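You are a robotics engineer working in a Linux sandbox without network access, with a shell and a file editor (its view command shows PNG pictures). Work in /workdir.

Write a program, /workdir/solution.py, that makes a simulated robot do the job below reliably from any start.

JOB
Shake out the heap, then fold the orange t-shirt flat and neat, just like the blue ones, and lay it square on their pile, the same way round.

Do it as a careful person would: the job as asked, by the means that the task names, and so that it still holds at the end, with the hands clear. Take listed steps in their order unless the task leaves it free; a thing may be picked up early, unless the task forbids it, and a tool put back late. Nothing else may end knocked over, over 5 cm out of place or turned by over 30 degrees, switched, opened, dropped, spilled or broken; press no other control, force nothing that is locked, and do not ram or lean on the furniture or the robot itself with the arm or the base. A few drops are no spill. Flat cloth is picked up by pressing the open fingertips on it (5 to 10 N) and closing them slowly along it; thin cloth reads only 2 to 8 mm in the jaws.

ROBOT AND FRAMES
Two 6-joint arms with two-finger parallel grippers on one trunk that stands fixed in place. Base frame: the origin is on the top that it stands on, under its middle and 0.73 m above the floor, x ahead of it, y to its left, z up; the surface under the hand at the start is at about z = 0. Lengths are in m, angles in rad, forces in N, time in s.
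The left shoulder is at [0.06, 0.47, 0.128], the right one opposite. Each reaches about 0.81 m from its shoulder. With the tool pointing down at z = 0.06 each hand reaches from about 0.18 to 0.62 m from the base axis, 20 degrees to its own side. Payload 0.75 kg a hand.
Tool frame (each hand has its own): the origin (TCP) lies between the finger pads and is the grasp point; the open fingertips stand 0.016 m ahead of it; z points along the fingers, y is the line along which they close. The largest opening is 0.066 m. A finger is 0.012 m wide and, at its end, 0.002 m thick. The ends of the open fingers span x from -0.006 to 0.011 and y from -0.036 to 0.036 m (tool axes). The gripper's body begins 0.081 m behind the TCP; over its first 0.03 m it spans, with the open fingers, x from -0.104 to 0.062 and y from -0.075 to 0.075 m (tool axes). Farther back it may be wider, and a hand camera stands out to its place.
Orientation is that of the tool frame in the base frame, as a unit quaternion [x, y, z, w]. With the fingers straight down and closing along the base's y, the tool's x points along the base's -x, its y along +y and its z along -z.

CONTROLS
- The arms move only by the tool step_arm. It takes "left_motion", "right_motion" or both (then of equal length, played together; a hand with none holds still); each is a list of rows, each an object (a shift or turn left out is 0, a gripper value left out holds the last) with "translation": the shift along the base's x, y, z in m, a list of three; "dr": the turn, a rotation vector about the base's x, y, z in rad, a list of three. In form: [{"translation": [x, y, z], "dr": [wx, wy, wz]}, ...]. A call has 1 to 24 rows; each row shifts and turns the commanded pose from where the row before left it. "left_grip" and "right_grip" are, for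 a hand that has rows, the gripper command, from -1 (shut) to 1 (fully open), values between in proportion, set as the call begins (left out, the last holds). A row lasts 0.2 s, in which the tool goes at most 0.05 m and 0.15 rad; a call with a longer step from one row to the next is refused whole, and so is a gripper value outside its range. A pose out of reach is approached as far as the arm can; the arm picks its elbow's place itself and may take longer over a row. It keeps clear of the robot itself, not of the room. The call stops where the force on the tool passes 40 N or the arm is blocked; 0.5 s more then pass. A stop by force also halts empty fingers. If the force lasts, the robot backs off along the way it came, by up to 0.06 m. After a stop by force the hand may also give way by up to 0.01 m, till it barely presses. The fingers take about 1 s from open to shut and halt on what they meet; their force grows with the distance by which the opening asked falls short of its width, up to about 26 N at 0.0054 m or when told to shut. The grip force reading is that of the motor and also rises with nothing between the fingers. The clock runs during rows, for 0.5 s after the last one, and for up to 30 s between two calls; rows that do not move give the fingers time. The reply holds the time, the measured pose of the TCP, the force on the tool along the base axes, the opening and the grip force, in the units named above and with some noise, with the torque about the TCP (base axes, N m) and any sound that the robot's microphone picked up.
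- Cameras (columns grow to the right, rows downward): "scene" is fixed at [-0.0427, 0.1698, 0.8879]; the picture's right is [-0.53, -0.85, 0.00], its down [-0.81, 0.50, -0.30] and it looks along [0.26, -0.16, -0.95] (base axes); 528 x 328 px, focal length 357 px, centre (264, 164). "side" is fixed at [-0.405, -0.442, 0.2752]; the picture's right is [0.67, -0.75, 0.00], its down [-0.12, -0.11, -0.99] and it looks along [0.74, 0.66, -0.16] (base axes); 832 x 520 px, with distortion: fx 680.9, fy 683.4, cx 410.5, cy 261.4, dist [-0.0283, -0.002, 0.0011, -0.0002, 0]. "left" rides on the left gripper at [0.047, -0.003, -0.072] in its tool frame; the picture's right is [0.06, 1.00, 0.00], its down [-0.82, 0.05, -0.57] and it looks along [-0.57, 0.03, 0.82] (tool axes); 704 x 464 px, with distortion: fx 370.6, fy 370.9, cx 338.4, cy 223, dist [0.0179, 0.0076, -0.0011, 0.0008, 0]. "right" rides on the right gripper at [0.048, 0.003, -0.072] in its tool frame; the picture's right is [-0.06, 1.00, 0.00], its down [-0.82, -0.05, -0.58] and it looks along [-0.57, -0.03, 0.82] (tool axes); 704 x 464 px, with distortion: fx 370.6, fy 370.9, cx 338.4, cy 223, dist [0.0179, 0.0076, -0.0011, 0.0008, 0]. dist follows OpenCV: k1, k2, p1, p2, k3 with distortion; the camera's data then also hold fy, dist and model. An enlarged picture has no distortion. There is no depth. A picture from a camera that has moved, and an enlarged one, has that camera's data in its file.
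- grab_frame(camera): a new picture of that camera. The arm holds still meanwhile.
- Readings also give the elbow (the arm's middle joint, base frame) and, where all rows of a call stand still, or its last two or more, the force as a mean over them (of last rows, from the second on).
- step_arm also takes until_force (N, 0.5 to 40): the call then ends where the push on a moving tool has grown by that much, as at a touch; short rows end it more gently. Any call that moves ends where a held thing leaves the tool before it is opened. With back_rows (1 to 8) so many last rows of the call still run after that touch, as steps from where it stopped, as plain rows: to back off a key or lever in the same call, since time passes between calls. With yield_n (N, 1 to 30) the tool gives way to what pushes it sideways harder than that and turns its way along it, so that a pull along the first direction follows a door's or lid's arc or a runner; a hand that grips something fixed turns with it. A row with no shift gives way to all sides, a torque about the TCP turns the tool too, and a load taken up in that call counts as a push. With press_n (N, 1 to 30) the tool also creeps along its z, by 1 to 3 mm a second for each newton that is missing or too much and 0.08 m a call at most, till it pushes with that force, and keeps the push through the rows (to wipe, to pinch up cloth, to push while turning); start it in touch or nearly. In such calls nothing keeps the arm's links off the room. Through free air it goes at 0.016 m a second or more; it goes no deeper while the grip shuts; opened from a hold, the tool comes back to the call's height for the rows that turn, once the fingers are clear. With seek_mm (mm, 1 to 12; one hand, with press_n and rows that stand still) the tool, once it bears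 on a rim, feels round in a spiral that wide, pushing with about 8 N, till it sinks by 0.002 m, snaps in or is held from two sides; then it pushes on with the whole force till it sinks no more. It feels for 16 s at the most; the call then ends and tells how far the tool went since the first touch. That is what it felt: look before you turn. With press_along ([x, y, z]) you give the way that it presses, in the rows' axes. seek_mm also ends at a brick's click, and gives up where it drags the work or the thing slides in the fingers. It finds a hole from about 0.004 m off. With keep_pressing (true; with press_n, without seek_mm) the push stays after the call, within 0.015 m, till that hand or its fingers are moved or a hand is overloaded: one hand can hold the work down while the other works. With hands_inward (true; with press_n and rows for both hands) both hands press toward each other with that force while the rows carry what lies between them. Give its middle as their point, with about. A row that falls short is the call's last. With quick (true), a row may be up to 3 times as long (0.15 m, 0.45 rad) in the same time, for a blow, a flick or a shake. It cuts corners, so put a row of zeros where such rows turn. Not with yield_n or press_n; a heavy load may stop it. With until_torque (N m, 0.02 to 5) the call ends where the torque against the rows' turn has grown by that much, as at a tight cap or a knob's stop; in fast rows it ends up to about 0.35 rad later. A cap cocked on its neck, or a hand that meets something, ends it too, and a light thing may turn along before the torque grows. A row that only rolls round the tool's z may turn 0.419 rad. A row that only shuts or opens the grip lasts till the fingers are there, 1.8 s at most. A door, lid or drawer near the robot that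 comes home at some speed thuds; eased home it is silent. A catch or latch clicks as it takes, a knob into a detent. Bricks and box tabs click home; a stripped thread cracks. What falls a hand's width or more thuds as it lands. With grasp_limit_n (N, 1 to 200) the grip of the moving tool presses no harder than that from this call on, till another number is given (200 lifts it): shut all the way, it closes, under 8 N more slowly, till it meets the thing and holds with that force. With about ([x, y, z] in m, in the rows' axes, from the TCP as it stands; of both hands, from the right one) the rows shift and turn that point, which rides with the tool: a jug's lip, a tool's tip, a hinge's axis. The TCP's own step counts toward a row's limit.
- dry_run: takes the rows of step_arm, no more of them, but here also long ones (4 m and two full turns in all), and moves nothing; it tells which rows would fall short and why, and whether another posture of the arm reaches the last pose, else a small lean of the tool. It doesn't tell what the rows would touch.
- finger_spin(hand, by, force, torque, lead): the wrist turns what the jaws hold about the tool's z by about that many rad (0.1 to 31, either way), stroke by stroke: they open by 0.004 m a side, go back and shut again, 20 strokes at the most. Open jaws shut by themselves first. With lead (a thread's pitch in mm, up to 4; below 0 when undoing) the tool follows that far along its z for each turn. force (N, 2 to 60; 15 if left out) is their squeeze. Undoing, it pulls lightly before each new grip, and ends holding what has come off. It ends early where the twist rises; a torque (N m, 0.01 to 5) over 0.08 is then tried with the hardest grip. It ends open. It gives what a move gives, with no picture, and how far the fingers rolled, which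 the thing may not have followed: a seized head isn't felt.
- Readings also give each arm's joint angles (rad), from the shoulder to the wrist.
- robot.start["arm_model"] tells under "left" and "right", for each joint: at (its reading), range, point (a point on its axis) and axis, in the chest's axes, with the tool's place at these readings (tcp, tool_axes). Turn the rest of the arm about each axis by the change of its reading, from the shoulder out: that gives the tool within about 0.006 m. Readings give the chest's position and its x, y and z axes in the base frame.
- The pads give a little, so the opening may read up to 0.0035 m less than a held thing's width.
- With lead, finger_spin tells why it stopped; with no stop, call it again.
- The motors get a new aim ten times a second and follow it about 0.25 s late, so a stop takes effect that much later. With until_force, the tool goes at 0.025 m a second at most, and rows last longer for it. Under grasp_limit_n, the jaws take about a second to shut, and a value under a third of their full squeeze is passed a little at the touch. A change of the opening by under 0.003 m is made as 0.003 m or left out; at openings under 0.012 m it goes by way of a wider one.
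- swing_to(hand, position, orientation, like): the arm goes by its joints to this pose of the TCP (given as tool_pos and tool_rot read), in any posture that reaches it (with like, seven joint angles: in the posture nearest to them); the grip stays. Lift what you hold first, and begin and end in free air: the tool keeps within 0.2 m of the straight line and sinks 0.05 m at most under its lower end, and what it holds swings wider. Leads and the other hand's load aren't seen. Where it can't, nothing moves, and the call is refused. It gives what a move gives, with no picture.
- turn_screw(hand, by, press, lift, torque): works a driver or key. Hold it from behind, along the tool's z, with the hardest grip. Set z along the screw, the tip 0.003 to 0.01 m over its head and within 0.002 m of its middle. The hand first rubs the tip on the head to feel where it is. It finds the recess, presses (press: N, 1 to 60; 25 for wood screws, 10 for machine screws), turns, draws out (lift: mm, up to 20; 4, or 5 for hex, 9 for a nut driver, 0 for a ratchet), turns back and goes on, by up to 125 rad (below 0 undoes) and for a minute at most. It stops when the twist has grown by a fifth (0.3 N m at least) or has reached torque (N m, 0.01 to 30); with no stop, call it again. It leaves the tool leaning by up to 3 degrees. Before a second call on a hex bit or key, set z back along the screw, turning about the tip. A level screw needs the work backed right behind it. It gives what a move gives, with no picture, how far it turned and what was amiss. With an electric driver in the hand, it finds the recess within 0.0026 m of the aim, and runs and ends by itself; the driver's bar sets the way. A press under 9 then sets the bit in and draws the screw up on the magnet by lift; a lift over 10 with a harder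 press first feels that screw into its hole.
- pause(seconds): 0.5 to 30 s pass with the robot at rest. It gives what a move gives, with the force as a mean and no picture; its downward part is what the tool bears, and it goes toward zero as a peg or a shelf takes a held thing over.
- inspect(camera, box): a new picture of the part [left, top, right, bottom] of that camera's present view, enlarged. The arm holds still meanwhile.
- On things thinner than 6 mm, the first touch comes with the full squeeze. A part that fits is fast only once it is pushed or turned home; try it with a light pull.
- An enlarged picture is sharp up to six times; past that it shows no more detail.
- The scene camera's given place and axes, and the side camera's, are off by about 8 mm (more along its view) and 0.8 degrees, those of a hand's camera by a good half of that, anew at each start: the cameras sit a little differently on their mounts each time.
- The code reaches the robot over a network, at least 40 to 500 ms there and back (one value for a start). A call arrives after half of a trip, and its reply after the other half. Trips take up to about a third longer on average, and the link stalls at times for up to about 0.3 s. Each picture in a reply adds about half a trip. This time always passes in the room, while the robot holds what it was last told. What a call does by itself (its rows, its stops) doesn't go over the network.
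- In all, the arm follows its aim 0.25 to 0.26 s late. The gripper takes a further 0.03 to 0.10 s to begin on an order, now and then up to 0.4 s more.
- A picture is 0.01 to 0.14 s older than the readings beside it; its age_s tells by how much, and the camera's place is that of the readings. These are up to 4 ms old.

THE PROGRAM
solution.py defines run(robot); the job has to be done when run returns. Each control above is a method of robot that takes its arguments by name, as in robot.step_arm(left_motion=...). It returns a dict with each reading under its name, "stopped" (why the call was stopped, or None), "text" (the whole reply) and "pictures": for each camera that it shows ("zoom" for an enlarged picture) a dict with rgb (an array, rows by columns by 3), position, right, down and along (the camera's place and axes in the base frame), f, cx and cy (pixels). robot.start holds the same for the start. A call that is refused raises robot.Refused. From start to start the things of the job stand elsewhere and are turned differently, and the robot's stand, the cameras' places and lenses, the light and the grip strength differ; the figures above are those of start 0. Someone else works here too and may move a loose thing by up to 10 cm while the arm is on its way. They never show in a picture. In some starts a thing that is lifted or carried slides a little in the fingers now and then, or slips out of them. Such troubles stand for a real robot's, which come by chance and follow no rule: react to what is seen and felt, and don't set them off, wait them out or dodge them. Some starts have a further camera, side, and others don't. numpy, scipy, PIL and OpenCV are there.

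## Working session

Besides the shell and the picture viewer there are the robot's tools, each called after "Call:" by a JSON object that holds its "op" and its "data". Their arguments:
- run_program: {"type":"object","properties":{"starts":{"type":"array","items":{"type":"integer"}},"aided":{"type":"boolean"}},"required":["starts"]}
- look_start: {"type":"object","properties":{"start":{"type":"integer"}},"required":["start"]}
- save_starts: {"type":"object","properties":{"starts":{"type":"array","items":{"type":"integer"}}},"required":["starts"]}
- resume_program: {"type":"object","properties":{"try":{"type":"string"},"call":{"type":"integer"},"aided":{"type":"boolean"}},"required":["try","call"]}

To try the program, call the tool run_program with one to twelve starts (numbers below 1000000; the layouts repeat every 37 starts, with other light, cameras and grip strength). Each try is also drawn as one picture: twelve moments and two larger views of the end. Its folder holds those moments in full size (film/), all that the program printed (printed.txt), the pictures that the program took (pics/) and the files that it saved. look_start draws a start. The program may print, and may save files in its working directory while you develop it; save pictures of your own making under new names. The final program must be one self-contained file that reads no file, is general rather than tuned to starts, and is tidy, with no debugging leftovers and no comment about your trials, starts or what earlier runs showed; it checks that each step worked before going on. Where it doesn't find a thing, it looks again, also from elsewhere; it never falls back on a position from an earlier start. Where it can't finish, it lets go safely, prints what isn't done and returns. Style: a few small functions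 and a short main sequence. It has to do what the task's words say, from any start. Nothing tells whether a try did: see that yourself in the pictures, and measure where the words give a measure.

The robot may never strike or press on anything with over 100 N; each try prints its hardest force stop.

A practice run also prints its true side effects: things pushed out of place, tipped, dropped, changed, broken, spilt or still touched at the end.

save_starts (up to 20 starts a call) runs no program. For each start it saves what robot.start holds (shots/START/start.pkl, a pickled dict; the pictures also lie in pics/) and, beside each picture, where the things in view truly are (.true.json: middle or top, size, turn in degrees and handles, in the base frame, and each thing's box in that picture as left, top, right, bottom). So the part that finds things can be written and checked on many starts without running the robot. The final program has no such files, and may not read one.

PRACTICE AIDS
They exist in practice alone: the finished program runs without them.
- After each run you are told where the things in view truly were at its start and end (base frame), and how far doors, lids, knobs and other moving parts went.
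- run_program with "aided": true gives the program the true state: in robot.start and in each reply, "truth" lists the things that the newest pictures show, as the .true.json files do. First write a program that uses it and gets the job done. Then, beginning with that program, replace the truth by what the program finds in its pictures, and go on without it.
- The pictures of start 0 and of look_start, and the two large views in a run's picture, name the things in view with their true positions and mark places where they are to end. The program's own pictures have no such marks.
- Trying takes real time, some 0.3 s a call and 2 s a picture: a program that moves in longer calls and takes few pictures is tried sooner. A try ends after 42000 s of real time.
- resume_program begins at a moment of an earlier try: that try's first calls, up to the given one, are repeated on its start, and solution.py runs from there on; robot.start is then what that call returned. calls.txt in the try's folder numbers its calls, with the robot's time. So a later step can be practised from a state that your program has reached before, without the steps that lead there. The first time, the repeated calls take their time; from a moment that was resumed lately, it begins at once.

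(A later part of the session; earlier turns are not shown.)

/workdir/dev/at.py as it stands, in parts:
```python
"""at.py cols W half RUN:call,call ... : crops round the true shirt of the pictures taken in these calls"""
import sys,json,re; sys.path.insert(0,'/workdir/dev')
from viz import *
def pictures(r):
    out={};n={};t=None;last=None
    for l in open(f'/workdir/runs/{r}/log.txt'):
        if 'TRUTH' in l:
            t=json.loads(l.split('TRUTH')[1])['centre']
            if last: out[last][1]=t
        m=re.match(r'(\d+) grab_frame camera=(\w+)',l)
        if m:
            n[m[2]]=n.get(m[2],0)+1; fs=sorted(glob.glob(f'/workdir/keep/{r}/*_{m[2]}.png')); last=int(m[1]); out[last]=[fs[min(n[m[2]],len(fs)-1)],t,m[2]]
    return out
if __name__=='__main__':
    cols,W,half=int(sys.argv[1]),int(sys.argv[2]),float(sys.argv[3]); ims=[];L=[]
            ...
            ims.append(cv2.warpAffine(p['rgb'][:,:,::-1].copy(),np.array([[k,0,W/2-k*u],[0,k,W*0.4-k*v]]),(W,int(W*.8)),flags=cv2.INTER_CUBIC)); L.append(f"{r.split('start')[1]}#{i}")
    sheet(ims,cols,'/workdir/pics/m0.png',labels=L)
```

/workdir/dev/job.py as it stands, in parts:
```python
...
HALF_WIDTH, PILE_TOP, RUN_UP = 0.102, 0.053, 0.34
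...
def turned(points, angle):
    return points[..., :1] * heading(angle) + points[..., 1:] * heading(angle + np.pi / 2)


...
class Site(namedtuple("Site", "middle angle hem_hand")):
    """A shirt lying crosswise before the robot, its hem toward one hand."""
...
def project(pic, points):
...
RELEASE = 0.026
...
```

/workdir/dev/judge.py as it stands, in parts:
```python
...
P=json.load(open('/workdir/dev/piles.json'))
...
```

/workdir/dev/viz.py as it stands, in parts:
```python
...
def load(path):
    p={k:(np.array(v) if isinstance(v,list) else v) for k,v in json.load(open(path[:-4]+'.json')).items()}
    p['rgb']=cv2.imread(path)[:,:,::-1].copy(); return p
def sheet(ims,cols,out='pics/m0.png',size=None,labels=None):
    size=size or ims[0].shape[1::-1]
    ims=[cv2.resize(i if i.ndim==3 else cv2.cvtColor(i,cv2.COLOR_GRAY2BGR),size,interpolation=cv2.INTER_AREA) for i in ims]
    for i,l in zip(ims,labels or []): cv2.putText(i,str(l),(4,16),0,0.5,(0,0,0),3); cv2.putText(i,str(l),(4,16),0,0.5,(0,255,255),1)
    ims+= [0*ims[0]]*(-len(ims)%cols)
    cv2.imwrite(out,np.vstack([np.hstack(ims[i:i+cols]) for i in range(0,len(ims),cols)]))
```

Call:
{"op": "run_program", "data": {"starts": [113,121,145,147,124,125,138,127,136,128,142,144], "aided": true}}

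```text
start 113: the program ran to its end; ended at 482 s after 233 calls; force stops 0; side effects: none; picture: runs/045_start113/film.png
truly, at the start (base frame, m): orange t-shirt middle [0.23, -0.033, 0.036], its own corners (two of the hem, then the upper outer ends) [[0.182, 0.025, 0.002], [0.25, -0.021, 0.002], [0.167, -0.12, 0.001], [0.247, 0.064, 0.001]], the middle of its top edge [0.254, -0.141, 0.001], 18% lying open; folded blue t-shirt middle [0.554, 0.258, 0.043], turned 28.0 degrees; folded blue t-shirt middle [0.557, 0.271, 0.022], turned 25.0 degrees; guest laundry board middle [0.56, 0.258, 0.007], turned 27.0 degrees
truly, at the end (base frame, m): orange t-shirt middle [0.167, 0.039, 0.007], its own corners (two of the hem, then the upper outer ends) [[0.317, -0.127, 0.002], [0.101, -0.237, 0.016], [0.293, 0.034, 0.009], [0.294, 0.23, 0.011]], the middle of its top edge [0.114, 0.234, 0.012], 57% lying open; folded blue t-shirt middle [0.554, 0.258, 0.043], turned 28.0 degrees; folded blue t-shirt middle [0.557, 0.271, 0.022], turned 25.0 degrees; guest laundry board middle [0.56, 0.258, 0.007], turned 27.0 degrees
truly, parts that move: airer winch crank turns from 0 (shut) to 1440 (open) degrees: 0 at the start, 0 to 0 on the way, 0 at the end
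Setback: stopped in row 4 (right hand): the held thing left the tool; the commanded pose is now the measured one

start 121: the program ran to its end; ended at 644 s after 295 calls; force stops 1, the hardest at 40 N; side effects: none; picture: runs/045_start121/film.png
truly, at the start (base frame, m): orange t-shirt middle [0.23, -0.033, 0.036], its own corners (two of the hem, then the upper outer ends) [[0.182, 0.025, 0.002], [0.25, -0.021, 0.002], [0.167, -0.12, 0.001], [0.247, 0.064, 0.001]], the middle of its top edge [0.254, -0.141, 0.001], 18% lying open; folded blue t-shirt middle [0.573, 0.246, 0.043], turned 22.0 degrees; folded blue t-shirt middle [0.573, 0.255, 0.022], turned 19.0 degrees; guest laundry board middle [0.578, 0.245, 0.007], turned 21.0 degrees; airer winch crank middle [-0.084, 0.197, 0.426], turned to 0.0 degrees (shut 0.0, open 1440.0)
truly, at the end (base frame, m): orange t-shirt middle [0.214, -0.024, 0.007], its own corners (two of the hem, then the upper outer ends) [[0.329, 0.031, 0.013], [0.103, 0.261, 0.013], [0.431, 0.082, 0.006], [0.104, -0.25, 0.026]], the middle of its top edge [0.316, -0.174, 0.002], 63% lying open; folded blue t-shirt middle [0.572, 0.247, 0.043], turned 21.0 degrees; folded blue t-shirt middle [0.573, 0.255, 0.022], turned 19.0 degrees; guest laundry board middle [0.579, 0.245, 0.007], turned 21.0 degrees
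truly, parts that move: airer winch crank turns from 0 (shut) to 1440 (open) degrees: 0 at the start, 0 to 0 on the way, 0 at the end
Setback: stopped in row 2 (left hand): the force on the tool passed its limit at 40 N (the readings are from after the stop); the commanded pose is now the measured one

start 145: the program ran to its end; ended at 1615 s after 1022 calls; force stops 1, the hardest at 53 N; side effects: none; picture: runs/045_start145/film.png
truly, at the start (base frame, m): orange t-shirt middle [0.23, -0.033, 0.036], its own corners (two of the hem, then the upper outer ends) [[0.182, 0.025, 0.002], [0.25, -0.021, 0.002], [0.167, -0.12, 0.001], [0.247, 0.064, 0.001]], the middle of its top edge [0.254, -0.141, 0.001], 18% lying open; folded blue t-shirt middle [0.575, 0.244, 0.043], turned 39.0 degrees; folded blue t-shirt middle [0.578, 0.26, 0.022], turned 37.0 degrees; guest laundry board middle [0.581, 0.245, 0.007], turned 38.0 degrees
truly, at the end (base frame, m): orange t-shirt middle [0.192, -0.152, 0.008], its own corners (two of the hem, then the upper outer ends) [[0.126, 0.095, 0.021], [0.209, 0.093, 0.015], [0.153, -0.264, 0.031], [0.225, -0.272, 0.011]], the middle of its top edge [0.218, -0.36, 0.002], 51% lying open; folded blue t-shirt middle [0.575, 0.244, 0.043], turned 39.0 degrees; folded blue t-shirt middle [0.578, 0.26, 0.022], turned 37.0 degrees; guest laundry board middle [0.581, 0.245, 0.007], turned 38.0 degrees
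truly, parts that move: airer winch crank turns from 0 (shut) to 1440 (open) degrees: 0 at the start, 0 to 0 on the way, 0 at the end
Setback: the sides are not folded in neatly
Setback: the end of the shirt could not be picked up
Setback: the end of the shirt could not be picked up
Setback: the end of the shirt could not be picked up
Setback: the end of the shirt could not be picked up
Setback: the end of the shirt could not be picked up
Setback: the end of the shirt could not be picked up
Setback: the end of the shirt could not be picked up
Setback: the end of the shirt could not be picked up
Setback: the end of the shirt could not be picked up
Setback: the end of the shirt could not be picked up
Setback: the end of the shirt could not be picked up
Not done: the orange shirt does not lie neatly folded on the pile.

start 147: the program ran to its end; ended at 482 s after 264 calls; force stops 0; side effects: none; picture: runs/045_start147/film.png
truly, at the start (base frame, m): orange t-shirt middle [0.208, -0.038, 0.036], its own corners (two of the hem, then the upper outer ends) [[0.257, -0.096, 0.002], [0.188, -0.05, 0.002], [0.271, 0.049, 0.001], [0.192, -0.134, 0.001]], the middle of its top edge [0.184, 0.07, 0.001], 17% lying open; folded blue t-shirt middle [0.572, 0.249, 0.043], turned 47.0 degrees; folded blue t-shirt middle [0.57, 0.26, 0.022], turned 44.0 degrees; guest laundry board middle [0.578, 0.251, 0.007], turned 46.0 degrees
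truly, at the end (base frame, m): orange t-shirt middle [0.574, 0.249, 0.066], its own corners (two of the hem, then the upper outer ends) [[0.503, 0.313, 0.059], [0.523, 0.362, 0.063], [0.534, 0.22, 0.067], [0.589, 0.285, 0.061]], the middle of its top edge [0.497, 0.33, 0.058], 26% lying open; folded blue t-shirt middle [0.572, 0.249, 0.043], turned 47.0 degrees; folded blue t-shirt middle [0.57, 0.26, 0.022], turned 44.0 degrees; guest laundry board middle [0.578, 0.251, 0.007], turned 46.0 degrees
truly, parts that move: airer winch crank turns from 0 (shut) to 1440 (open) degrees: 0 at the start, 0 to 0 on the way, 0 at the end
Setback: stopped in row 5 (right hand): the held thing left the tool; the commanded pose is now the measured one
Done: the orange shirt lies folded on the pile.

start 124: the program ran to its end; ended at 612 s after 312 calls; force stops 0; side effects: none; picture: runs/045_start124/film.png
truly, at the start (base frame, m): orange t-shirt middle [0.215, -0.026, 0.036], its own corners (two of the hem, then the upper outer ends) [[0.132, -0.009, 0.004], [0.213, 0.061, 0.001], [0.27, -0.013, 0.009], [0.229, -0.051, 0.001]], the middle of its top edge [0.261, -0.056, 0.015], 15% lying open; folded blue t-shirt middle [0.561, 0.257, 0.043], turned 49.0 degrees; folded blue t-shirt middle [0.555, 0.27, 0.022], turned 47.0 degrees; guest laundry board middle [0.567, 0.259, 0.007], turned 48.0 degrees
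truly, at the end (base frame, m): orange t-shirt middle [0.2, -0.143, 0.008], its own corners (two of the hem, then the upper outer ends) [[0.116, 0.104, 0.013], [0.235, 0.102, 0.022], [0.151, -0.264, 0.015], [0.218, -0.251, 0.005]], the middle of its top edge [0.229, -0.356, 0.002], 52% lying open; folded blue t-shirt middle [0.561, 0.257, 0.043], turned 49.0 degrees; folded blue t-shirt middle [0.555, 0.27, 0.022], turned 47.0 degrees; guest laundry board middle [0.567, 0.259, 0.007], turned 48.0 degrees
truly, parts that move: airer winch crank turns from 0 (shut) to 1440 (open) degrees: 0 at the start, 0 to 0 on the way, 0 at the end
Setback: the sides are not folded in neatly
Setback: the sides are not folded in neatly

start 125: the program ran to its end; ended at 402 s after 196 calls; force stops 0; side effects: none; picture: runs/045_start125/film.png
truly, at the start (base frame, m): orange t-shirt middle [0.23, -0.033, 0.036], its own corners (two of the hem, then the upper outer ends) [[0.182, 0.025, 0.002], [0.25, -0.021, 0.002], [0.167, -0.12, 0.001], [0.247, 0.064, 0.001]], the middle of its top edge [0.254, -0.141, 0.001], 18% lying open; folded blue t-shirt middle [0.558, 0.243, 0.043], turned 43.0 degrees; folded blue t-shirt middle [0.558, 0.257, 0.022], turned 40.0 degrees; guest laundry board middle [0.563, 0.244, 0.007], turned 42.0 degrees
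truly, at the end (base frame, m): orange t-shirt middle [0.564, 0.243, 0.067], its own corners (two of the hem, then the upper outer ends) [[0.453, 0.295, 0.055], [0.533, 0.338, 0.072], [0.548, 0.237, 0.062], [0.576, 0.27, 0.06]], the middle of its top edge [0.481, 0.322, 0.062], 26% lying open; folded blue t-shirt middle [0.555, 0.244, 0.043], turned 44.0 degrees; folded blue t-shirt middle [0.558, 0.257, 0.022], turned 40.0 degrees; guest laundry board middle [0.563, 0.244, 0.007], turned 42.0 degrees
truly, parts that move: airer winch crank turns from 0 (shut) to 1440 (open) degrees: 0 at the start, 0 to 0 on the way, 0 at the end
Done: the orange shirt lies folded on the pile.

start 138: the program ran to its end; ended at 517 s after 296 calls; force stops 0; side effects: none; picture: runs/045_start138/film.png
truly, at the start (base frame, m): orange t-shirt middle [0.23, -0.033, 0.036], its own corners (two of the hem, then the upper outer ends) [[0.182, 0.025, 0.002], [0.25, -0.021, 0.002], [0.167, -0.12, 0.001], [0.247, 0.064, 0.001]], the middle of its top edge [0.254, -0.141, 0.001], 18% lying open; folded blue t-shirt middle [0.554, 0.235, 0.043], turned 47.0 degrees; folded blue t-shirt middle [0.552, 0.247, 0.022], turned 44.0 degrees; guest laundry board middle [0.559, 0.237, 0.007], turned 46.0 degrees
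truly, at the end (base frame, m): orange t-shirt middle [0.21, 0.001, 0.005], its own corners (two of the hem, then the upper outer ends) [[0.038, 0.206, 0.008], [0.266, 0.277, 0.012], [0.488, -0.05, 0.005], [0.172, -0.14, 0.012]], the middle of its top edge [0.258, -0.205, 0.002], 82% lying open; folded blue t-shirt middle [0.554, 0.235, 0.043], turned 47.0 degrees; folded blue t-shirt middle [0.552, 0.247, 0.022], turned 44.0 degrees; guest laundry board middle [0.56, 0.237, 0.007], turned 46.0 degrees
truly, parts that move: airer winch crank turns from 0 (shut) to 1440 (open) degrees: 0 at the start, 0 to 0 on the way, 0 at the end
Setback: the shirt on the pile is not neat

start 127: the program ran to its end; ended at 486 s after 234 calls; force stops 0; side effects: none; picture: runs/045_start127/film.png
truly, at the start (base frame, m): orange t-shirt middle [0.215, -0.026, 0.036], its own corners (two of the hem, then the upper outer ends) [[0.132, -0.009, 0.004], [0.213, 0.061, 0.001], [0.27, -0.013, 0.009], [0.229, -0.051, 0.001]], the middle of its top edge [0.261, -0.056, 0.015], 15% lying open; folded blue t-shirt middle [0.546, 0.241, 0.043], turned 53.0 degrees; folded blue t-shirt middle [0.537, 0.252, 0.022], turned 50.0 degrees; guest laundry board middle [0.552, 0.243, 0.007], turned 51.0 degrees
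truly, at the end (base frame, m): orange t-shirt middle [0.221, 0.132, 0.022], its own corners (two of the hem, then the upper outer ends) [[0.444, 0.14, 0.016], [0.304, 0.125, 0.036], [0.087, 0.047, 0.005], [0.352, 0.168, 0.009]], the middle of its top edge [0.178, 0.115, 0.014], 26% lying open; folded blue t-shirt middle [0.546, 0.241, 0.043], turned 53.0 degrees; folded blue t-shirt middle [0.537, 0.252, 0.022], turned 50.0 degrees; guest laundry board middle [0.552, 0.243, 0.007], turned 51.0 degrees
truly, parts that move: airer winch crank turns from 0 (shut) to 1440 (open) degrees: 0 at the start, 0 to 0 on the way, 0 at the end
Setback: stopped in row 18 (right hand): the held thing left the tool; the commanded pose is now the measured one

start 136: the program ran to its end; ended at 485 s after 255 calls; force stops 0; side effects: none; picture: runs/045_start136/film.png
truly, at the start (base frame, m): orange t-shirt middle [0.138, -0.108, 0.036], its own corners (two of the hem, then the upper outer ends) [[0.186, -0.167, 0.002], [0.117, -0.121, 0.002], [0.201, -0.022, 0.001], [0.121, -0.205, 0.001]], the middle of its top edge [0.114, -0.001, 0.001], 17% lying open; folded blue t-shirt middle [0.504, 0.178, 0.043], turned 48.0 degrees; folded blue t-shirt middle [0.5, 0.19, 0.022], turned 46.0 degrees; guest laundry board middle [0.51, 0.18, 0.007], turned 47.0 degrees
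truly, at the end (base frame, m): orange t-shirt middle [0.506, 0.177, 0.069], its own corners (two of the hem, then the upper outer ends) [[0.368, 0.171, 0.058], [0.449, 0.266, 0.059], [0.472, 0.163, 0.075], [0.495, 0.174, 0.058]], the middle of its top edge [0.427, 0.251, 0.055], 25% lying open; folded blue t-shirt middle [0.504, 0.178, 0.043], turned 48.0 degrees; folded blue t-shirt middle [0.5, 0.19, 0.022], turned 46.0 degrees; guest laundry board middle [0.51, 0.18, 0.007], turned 47.0 degrees
truly, parts that move: airer winch crank turns from 0 (shut) to 1440 (open) degrees: 0 at the start, 0 to 0 on the way, 0 at the end
Setback: the sides are not folded in neatly
Done: the orange shirt lies folded on the pile.

start 128: the program ran to its end; ended at 528 s after 233 calls; force stops 0; side effects: none; picture: runs/045_start128/film.png
truly, at the start (base frame, m): orange t-shirt middle [0.153, -0.115, 0.036], its own corners (two of the hem, then the upper outer ends) [[0.236, -0.133, 0.004], [0.155, -0.203, 0.001], [0.098, -0.129, 0.009], [0.139, -0.091, 0.001]], the middle of its top edge [0.106, -0.086, 0.015], 15% lying open; folded blue t-shirt middle [0.498, 0.175, 0.043], turned 53.0 degrees; folded blue t-shirt middle [0.488, 0.185, 0.022], turned 51.0 degrees; guest laundry board middle [0.504, 0.178, 0.007], turned 52.0 degrees
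truly, at the end (base frame, m): orange t-shirt middle [0.204, 0.003, 0.006], its own corners (two of the hem, then the upper outer ends) [[0.231, 0.174, 0.005], [0.033, 0.21, 0.01], [0.177, -0.148, 0.007], [0.473, -0.032, 0.001]], the middle of its top edge [0.252, -0.199, 0.002], 78% lying open; folded blue t-shirt middle [0.498, 0.175, 0.043], turned 53.0 degrees; folded blue t-shirt middle [0.488, 0.185, 0.022], turned 51.0 degrees; guest laundry board middle [0.504, 0.178, 0.007], turned 52.0 degrees
truly, parts that move: airer winch crank turns from 0 (shut) to 1440 (open) degrees: 0 at the start, 0 to 0 on the way, 0 at the end

start 142: the program ran to its end; ended at 450 s after 267 calls; force stops 3, the hardest at 47 N; side effects: none; picture: runs/045_start142/film.png
truly, at the start (base frame, m): orange t-shirt middle [0.067, -0.179, 0.036], its own corners (two of the hem, then the upper outer ends) [[0.115, -0.238, 0.002], [0.047, -0.191, 0.002], [0.13, -0.093, 0.001], [0.05, -0.276, 0.001]], the middle of its top edge [0.043, -0.071, 0.001], 17% lying open; folded blue t-shirt middle [0.422, 0.11, 0.043], turned 41.0 degrees; folded blue t-shirt middle [0.424, 0.125, 0.022], turned 38.0 degrees; guest laundry board middle [0.427, 0.111, 0.007], turned 40.0 degrees
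truly, at the end (base frame, m): orange t-shirt middle [0.432, 0.106, 0.069], its own corners (two of the hem, then the upper outer ends) [[0.293, 0.147, 0.054], [0.376, 0.197, 0.077], [0.443, 0.065, 0.059], [0.356, 0.108, 0.086]], the middle of its top edge [0.367, 0.195, 0.079], 26% lying open; folded blue t-shirt middle [0.429, 0.111, 0.043], turned 41.0 degrees; folded blue t-shirt middle [0.424, 0.125, 0.022], turned 38.0 degrees; guest laundry board middle [0.427, 0.111, 0.007], turned 40.0 degrees
truly, parts that move: airer winch crank turns from 0 (shut) to 1440 (open) degrees: 0 at the start, 0 to 0 on the way, 0 at the end
Done: the orange shirt lies folded on the pile.

start 144: the program ran to its end; ended at 570 s after 336 calls; force stops 0; side effects: none; picture: runs/045_start144/film.png
truly, at the start (base frame, m): orange t-shirt middle [0.215, -0.026, 0.036], its own corners (two of the hem, then the upper outer ends) [[0.132, -0.009, 0.004], [0.213, 0.061, 0.001], [0.27, -0.013, 0.009], [0.229, -0.051, 0.001]], the middle of its top edge [0.261, -0.056, 0.015], 15% lying open; folded blue t-shirt middle [0.555, 0.254, 0.043], turned 52.0 degrees; folded blue t-shirt middle [0.546, 0.265, 0.022], turned 50.0 degrees; guest laundry board middle [0.56, 0.256, 0.007], turned 51.0 degrees
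truly, at the end (base frame, m): orange t-shirt middle [0.553, 0.248, 0.068], its own corners (two of the hem, then the upper outer ends) [[0.457, 0.292, 0.061], [0.531, 0.358, 0.058], [0.514, 0.289, 0.073], [0.563, 0.291, 0.058]], the middle of its top edge [0.47, 0.333, 0.057], 27% lying open; folded blue t-shirt middle [0.555, 0.254, 0.043], turned 52.0 degrees; folded blue t-shirt middle [0.546, 0.265, 0.022], turned 50.0 degrees; guest laundry board middle [0.56, 0.256, 0.007], turned 51.0 degrees
truly, parts that move: airer winch crank turns from 0 (shut) to 1440 (open) degrees: 0 at the start, 0 to 0 on the way, 0 at the end
Setback: trying the redo
Done: the orange shirt lies folded on the pile.
```

```bash
cd /workdir; dev/keep 045; cat > dev/dg <<'E'
#!/bin/bash
cd /workdir; for d in runs/$1*; do echo "== $d"; awk '/ w=/{match($0,/ w=[0-9]+/); w=substr($0,RSTART+3,RLENGTH-3); n=$1} /^hold/{printf "%s%s ", ($2=="True"?"V":"S"), $3} /^laid/{s=$0; sub(/.*\] /,"",s); split(s,a," "); printf "(%s/%s%s) ", a[1], a[5], (a[9]=="True"?"p":"")} /^span 0.[3-9]/{printf "SHAKE "} /^fit.*far/{s=$0; sub(/.*\] /,"",s); split(s,a," "); printf "[far %s %s %s] ", $5,$6,a[5]} /^(SETB|strip|packet|finger|span 0.1|result|ACC|REJ|pile|RELEASE|short|way|collar at)/{gsub(/ +/," "); printf "\n  #%s w%s %s ", n, w, substr($0,1,125)} /Error/{printf "\n  #%s w%s %s", n,w,$0} END{print ""}' $d/log.txt; done
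E
chmod +x dev/dg; dev/dg 045
```

```text
1.5G	keep
== runs/045_start113

  # w RELEASE 0.03 SHAKE V0.316 (1.44/3.63p) SHAKE S0.38 V0.357 (1.32/2.64) S0.355 V0.356 (0.57/1.64) V0.356 (0.49/0.98) S0.378 V0.36 (0.53/1.05) SHAKE S0.387 S0.396 
  #182 w4953 SETBACK stopped in row 4 (right hand): the held thing left the tool; the commanded pose is now the measured one SHAKE SHAKE 
  #233 w6066     if time.time()-robot.t0>WALL-2000: raise TimeoutError
  #233 w6066 TimeoutError
== runs/045_start121

  # w RELEASE 0.03 SHAKE V0.351 (0.16/0.33) [far -0.009, 0.106] 0.37] 
  #78 w1909 strip [0.216 0.13 ] -0.05 [0.209 0.501] fill 0.94 
  #87 w2065 way [-0.014 -0.377] 0.021 
  #101 w2216 pile [0.569 0.251] 18.9 seen [0.561 0.238] 0.4 
  #115 w2407 packet [ 0.244 -0.047] -1.312 [0.211 0.262] fill 0.91 
  #120 w2446 finger left 43 [-0. -0.007] [-0.008 -0.003] 
  #120 w2446 finger right 39 [-0.007 0.006] [-0.015 0.004] 
  #127 w2788 span 0.13 0.164 -0.01 
  #129 w2811 short 0.059 
  #137 w3184 SETBACK stopped in row 2 (left hand): the force on the tool passed its limit at 40 N (the readings are from after the stop);  SHAKE V0.354 (0.92/1.85) S0.374 V0.347 (0.48/0.95) V0.347 (0.42/0.84) S0.378 V0.347 (0.64/1.28) S0.378 SHAKE 
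  #295 w6281     if time.time()-robot.t0>WALL-2000: raise TimeoutError
  #295 w6281 TimeoutError
== runs/045_start124

  # w RELEASE 0.03 SHAKE S0.343 SHAKE V0.34 (0.82/1.64) S0.384 V0.349 (0.58/1.16) S0.392 V0.346 (0.59/1.17) S0.397 SHAKE V0.317 (0.14/0.29) [far 3.105, 0.091] 1.08] 
  #235 w5098 strip [ 0.211 -0.13 ] 0.11 [0.311 0.476] fill 0.63 
  #235 w5098 SETBACK the sides are not folded in neatly S0.391 S0.396 V0.348 (0.05/0.11) [far 3.127, 0.108] 0.35] 
  #311 w6173 strip [ 0.225 -0.13 ] 0.12 [0.298 0.475] fill 0.66 
  #311 w6173 SETBACK the sides are not folded in neatly 
  #312 w6175     if time.time()-robot.t0>WALL-2000: raise TimeoutError
  #312 w6175 TimeoutError
== runs/045_start125

  # w RELEASE 0.02 SHAKE V0.324 (0.83/1.81p) V0.339 (0.84/1.68) V0.339 (0.15/0.29) [far 0.024, 0.1] 0.46] 
  #97 w2470 strip [0.212 0.135] -0.02 [0.212 0.494] fill 0.91 
  #106 w2674 way [-0.004 -0.372] -0.004 
  #123 w2937 pile [0.57 0.242] 40.7 seen [0.567 0.244] 0.72 
  #131 w3098 packet [ 0.257 -0.034] -1.292 [0.223 0.249] fill 0.88 
  #136 w3151 finger left 102 [-0.005 0.012] [-0.015 0.001] 
  #136 w3151 finger right 98 [ 0.017 -0.007] [0.009 0.007] 
  #143 w3425 span 0.157 0.17 0.05 
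  #145 w3452 short 0.016 
  #172 w4287 result [0.008 0.019] 0.0 [0.218 0.228] out 0.011 fill 1.01 blue 0.0023 True 
  #182 w4407 result [-0.002 -0.004] 0.12 [0.213 0.227] out 0.009 fill 1.0 blue 0.0001 True 
  #192 w4524 result [ 0.001 -0. ] 0.1 [0.216 0.228] out 0.011 fill 1.01 blue 0.0 True 
  #194 w4526 ACCEPTED 
== runs/045_start127

  # w RELEASE 0.03 SHAKE S0.311 S0.384 V0.34 (0.89/1.78) S0.362 V0.347 (1.11/2.21) S0.321 SHAKE V0.32 (1.04/2.76) S0.301 V0.322 (0.44/1.22) S0.303 S0.309 S0.335 SHAKE V0.304 
  #231 w5809 SETBACK stopped in row 18 (right hand): the held thing left the tool; the commanded pose is now the measured one 
  #234 w5889     if time.time()-robot.t0>WALL-2000: raise TimeoutError
  #234 w5889 TimeoutError
== runs/045_start128

  # w RELEASE 0.03 SHAKE S0.38 V0.354 (0.5/2.39) V0.354 (0.7/2.21) S0.388 V0.356 (0.66/1.33) S0.389 V0.355 (1.06/2.12) SHAKE V0.341 (0.59/1.18) S0.388 V0.339 (0.72/1.44) S0.39 V0.355 (0.62/1.24) S0.384 SHAKE S0.394 
  #233 w6010     if time.time()-robot.t0>WALL-2000: raise TimeoutError
  #233 w6010 TimeoutError
== runs/045_start136

  # w RELEASE 0.03 SHAKE V0.321 (0.42/0.85) S0.384 V0.36 (0.13/0.26) [far 0.078, 0.094] 0.51] 
  #108 w2661 strip [0.193 0.123] -0.04 [0.249 0.489] fill 0.79 
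  #108 w2661 SETBACK the sides are not folded in neatly V0.318 (0.63/1.27) S0.384 V0.354 (0.11/0.21) [far 0.025, 0.102] 0.23] 
  #179 w4215 strip [0.205 0.126] -0.01 [0.201 0.488] fill 0.91 
  #188 w4387 way [-0.008 -0.38 ] 0.011 
  #202 w4534 pile [0.495 0.191] 44.1 seen [0.499 0.211] 0.791 
  #210 w4657 packet [ 0.207 -0.117] -1.332 [0.205 0.247] fill 0.9 
  #215 w4696 finger left 20 [-0.028 -0.008] [-0.017 -0.006] 
  #215 w4696 finger right 84 [-0.005 -0.002] [-0.003 -0.006] 
  #222 w4994 span 0.142 0.166 -0.03 
  #224 w5016 short 0.0 
  #241 w5480 result [0.008 0.007] 0.1 [0.194 0.211] out 0.009 fill 1.01 blue 0.0008 True 
  #251 w5591 result [ 0.003 -0. ] 0.09 [0.189 0.212] out 0.011 fill 1.01 blue 0.0003 True 
  #253 w5593 ACCEPTED 
== runs/045_start138

  # w RELEASE 0.03 SHAKE V0.349 (0.52/1.03) V0.349 (0.33/0.65) S0.393 V0.35 (0.7/1.39) V0.35 (0.16/0.33) [far -0.017, 0.102] 0.35] 
  #101 w2342 strip [0.204 0.12 ] -0.04 [0.206 0.503] fill 0.93 
  #110 w2487 way [-0.026 -0.381] 0.025 
  #124 w2633 pile [0.541 0.246] 44.2 seen [0.552 0.257] 0.74 
  #132 w2786 packet [ 0.229 -0.057] -1.312 [0.216 0.255] fill 0.89 
  #137 w2809 finger left 30 [-0.026 -0.012] [-0.016 0.002] 
  #144 w3083 span 0.15 0.172 -0.02 
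  #146 w3089 short 0.003 
  #162 w3431 result [ 0.009 -0.007] 0.23 [0.198 0.21 ] out 0.013 fill 1.01 blue 0.0 True 
  #172 w3547 result [ 0.002 -0.001] 0.21 [0.19 0.209] out 0.016 fill 1.0 blue 0.0005 True 
  #182 w3656 result [ 0.001 -0.001] 0.15 [0.192 0.205] out 0.016 fill 1.0 blue 0.0004 True 
  #184 w3657 SETBACK the shirt on the pile is not neat SHAKE S0.381 SHAKE V0.337 (1.65/3.29) SHAKE S0.383 
  #296 w5922     if time.time()-robot.t0>WALL-2000: raise TimeoutError
  #296 w5922 TimeoutError
== runs/045_start142

  # w RELEASE 0.02 SHAKE V0.391 (1.22/2.44) SHAKE V0.356 (1.69/3.38) SHAKE S0.36 S0.313 V0.371 (0.47/0.93) S0.311 V0.35 (0.22/0.53) [far 3.2, 0.102] 0.57] 
  #178 w4782 strip [ 0.19 -0.092] 0.17 [0.231 0.489] fill 0.87 
  #190 w5017 way [ 0.012 -0.392] 0.015 
  #205 w5167 pile [0.42 0.106] 40.0 seen [0.413 0.097] 0.74 
  #219 w5385 packet [ 0.191 -0.153] 1.66 [0.231 0.247] fill 0.86 
  #227 w5478 finger left 41 [0.003 0.009] [-0.005 -0.027] 
  #227 w5478 finger right 20 [0.015 0.023] [ 0.011 -0.015] 
  #235 w5717 span 0.149 0.167 -0.03 
  #237 w5721 short 0.0 
  #253 w5999 result [-0.029 -0.01 ] -0.04 [0.21 0.21] out 0.011 fill 1.0 blue 0.002 True 
  #263 w6063 result [-0.004 0.001] -0.03 [0.204 0.213] out 0.012 fill 1.0 blue 0.0004 True 
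  #265 w6065 ACCEPTED 
== runs/045_start144

  # w RELEASE 0.02 SHAKE V0.374 (0.56/1.13) S0.381 V0.346 (0.22/0.44) [far -0.009, 0.103] 0.47] 
  #86 w2218 strip [0.167 0.124] 0.12 [0.22 0.496] fill 0.89 
  #95 w2380 way [ 0.003 -0.364] -0.006 
  #110 w2554 pile [0.555 0.258] 51.2 seen [0.554 0.26 ] 0.881 
  #118 w2705 packet [ 0.222 -0.031] -1.292 [0.222 0.254] fill 0.89 
  #123 w2741 finger left 58 [-0.013 -0.003] [ 0.01 -0.001] 
  #123 w2741 finger right 72 [0.014 0.003] [0.03 0.001] 
  #130 w3083 span 0.162 0.172 -0.06 
  #132 w3089 short 0.007 
  #149 w3471 result [-0.019 0.004] -0.03 [0.211 0.226] out 0.009 fill 1.01 blue 0.0 True 
  #159 w3575 result [-0.012 0. ] -0.05 [0.216 0.224] out 0.012 fill 1.01 blue 0.0 True 
  #169 w3667 result [-0.001 -0.001] -0.04 [0.218 0.224] out 0.011 fill 1.01 blue 0.0 True 
  #171 w3668 ACCEPTED 
  #171 w3668 SETBACK trying the redo SHAKE S0.402 S0.399 V0.351 (0.26/0.52) [far -0.001, 0.099] 0.25] 
  #268 w5422 strip [0.185 0.123] -0.03 [0.208 0.493] fill 0.92 
  #278 w5611 way [-0.013 -0.36 ] 0.007 
  #292 w5721 pile [0.555 0.257] 50.7 seen [0.554 0.26 ] 0.851 
  #300 w5831 packet [ 0.227 -0.029] -1.332 [0.21 0.259] fill 0.9 
  #305 w5857 finger left 65 [-0.011 -0.003] [ 0.011 -0.001] 
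  #305 w5857 finger right 55 [0.016 0. ] [0.03 0. ] 
  #312 w6029 span 0.165 0.171 -0.1 
  #314 w6032 short 0.006 
  #332 w6370 result [-0.009 0. ] -0.04 [0.204 0.231] out 0.011 fill 1.01 blue 0.0 True 
  #334 w6372 ACCEPTED 
== runs/045_start145

  # w RELEASE 0.02 SHAKE S0.376 S0.321 SHAKE S0.375 S0.347 V0.354 (0.17/0.36) [far 3.143, 0.104] 0.53] 
  #137 w3205 strip [ 0.234 -0.152] 0.14 [0.317 0.506] fill 0.59 
  #137 w3205 SETBACK the sides are not folded in neatly 
  #215 w3326 SETBACK the end of the shirt could not be picked up 
  #317 w3905 SETBACK the end of the shirt could not be picked up 
  #395 w4024 SETBACK the end of the shirt could not be picked up 
  #473 w4148 SETBACK the end of the shirt could not be picked up 
  #551 w4265 SETBACK the end of the shirt could not be picked up 
  #629 w4383 SETBACK the end of the shirt could not be picked up 
  #707 w4500 SETBACK the end of the shirt could not be picked up 
  #785 w4619 SETBACK the end of the shirt could not be picked up 
  #863 w4735 SETBACK the end of the shirt could not be picked up 
  #941 w4859 SETBACK the end of the shirt could not be picked up 
  #1019 w4982 SETBACK the end of the shirt could not be picked up 
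== runs/045_start147

  # w RELEASE 0.02 SHAKE V0.311 (1.55/3.09) SHAKE S0.394 S0.391 V0.337 
  #101 w2871 SETBACK stopped in row 5 (right hand): the held thing left the tool; the commanded pose is now the measured one SHAKE S0.35 V0.349 (0.08/0.33) [far -0.015, 0.102] 0.23] 
  #179 w4510 strip [0.172 0.139] 0.05 [0.207 0.497] fill 0.91 
  #188 w4669 way [ 0.003 -0.372] 0.01 
  #202 w4821 pile [0.57 0.258] 45.6 seen [0.572 0.269] 0.77 
  #210 w4972 packet [ 0.225 -0.03 ] -1.352 [0.21 0.256] fill 0.9 
  #215 w5013 finger left 24 [-0.027 -0.009] [-0.009 -0.017] 
  #215 w5013 finger right 20 [-0.014 0.01 ] [-0.002 -0.002] 
  #222 w5261 span 0.12 0.17 -0.01 
  #224 w5269 short 0.041 
  #250 w5870 result [ 0.018 -0.006] 0.03 [0.198 0.229] out 0.011 fill 1.0 blue 0.0016 True 
  #260 w5965 result [-0.002 0. ] 0.06 [0.197 0.229] out 0.01 fill 1.0 blue 0.0 True 
  #262 w5967 ACCEPTED 
```

```bash
cd /workdir; cat > dev/res.py <<'E'
"""res.py GLOB [cols W]: the survey pictures of each result, as maps round the shirt"""
import sys,re,glob; sys.path.insert(0,'/workdir/dev')
import viz
from at import pictures
from job import *
def surveys(globs):
    for r in sorted(sum([glob.glob('/workdir/runs/'+g) for g in globs.split(',')],[])):
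        name=r.split('/')[-1]; P=pictures(name)
        for l in open(r+'/log.txt'):
            m=re.match(r'(\d+) grab_frame camera=left',l)
            if m: n=int(m[1])
            m=re.match(r'pile .* seen \[(.*?)\] (\S+)',l)
            if m: seen=Site(np.array(m[1].split(),float),float(m[2]),'right')
            if l.startswith('result'): yield name.replace('_start','_')+'#%d'%n,viz.load(P[n][0]),seen,l
if __name__=='__main__':
    cols,W=(int(x) for x in sys.argv[2:4]) if len(sys.argv)>2 else (6,330); ims=[];L=[]
    for name,pic,seen,l in surveys(sys.argv[1]):
        a,b=np.meshgrid(np.linspace(-.16,.16,W),np.linspace(-.16,.16,W)); xy=seen.middle+turned(np.dstack([a,-b]),seen.angle)
        uv=project(pic,np.dstack([xy,np.full(a.shape,PILE_TOP+0.015)])).astype('f4')-0.5
        ims.append(cv2.remap(pic['rgb'][:,:,::-1].copy(),uv[...,0],uv[...,1],cv2.INTER_CUBIC)); L.append(name)
    viz.sheet(ims,cols,'/workdir/pics/m0.png',labels=L)
E
timeout 200 python3 dev/res.py '045*'; python3 dev/judge.py '045*'
```

```text
045_start125   near -10.1 far  10.4 collar -10.3 fold  10.0 turn   2.0 size 20.5 x 20.3 neck (-0.4,-11.0) top 0.092 | blue moved (-0.2,-0.3) 1
045_start136   near  -8.2 far  10.5 collar -10.4 fold  10.2 turn   7.0 size 18.7 x 20.6 neck (-0.8,-10.6) top 0.099 | blue moved (0.0,0.0) 0
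045_start142   near  -9.3 far  10.3 collar -10.9 fold  10.0 turn  -5.3 size 19.5 x 21.0 neck ( 0.9,-10.0) top 0.105 | blue moved (0.6,0.4) 0
045_start144   near -10.6 far   9.3 collar -11.0 fold  10.6 turn  -6.6 size 19.9 x 21.7 neck ( 1.7,-11.6) top 0.092 | blue moved (0.0,0.0) 0
045_start147   near  -9.1 far   9.8 collar -11.5 fold  10.7 turn  -3.2 size 18.8 x 22.2 neck ( 0.5,-11.0) top 0.089 | blue moved (0.0,0.0) 0
```

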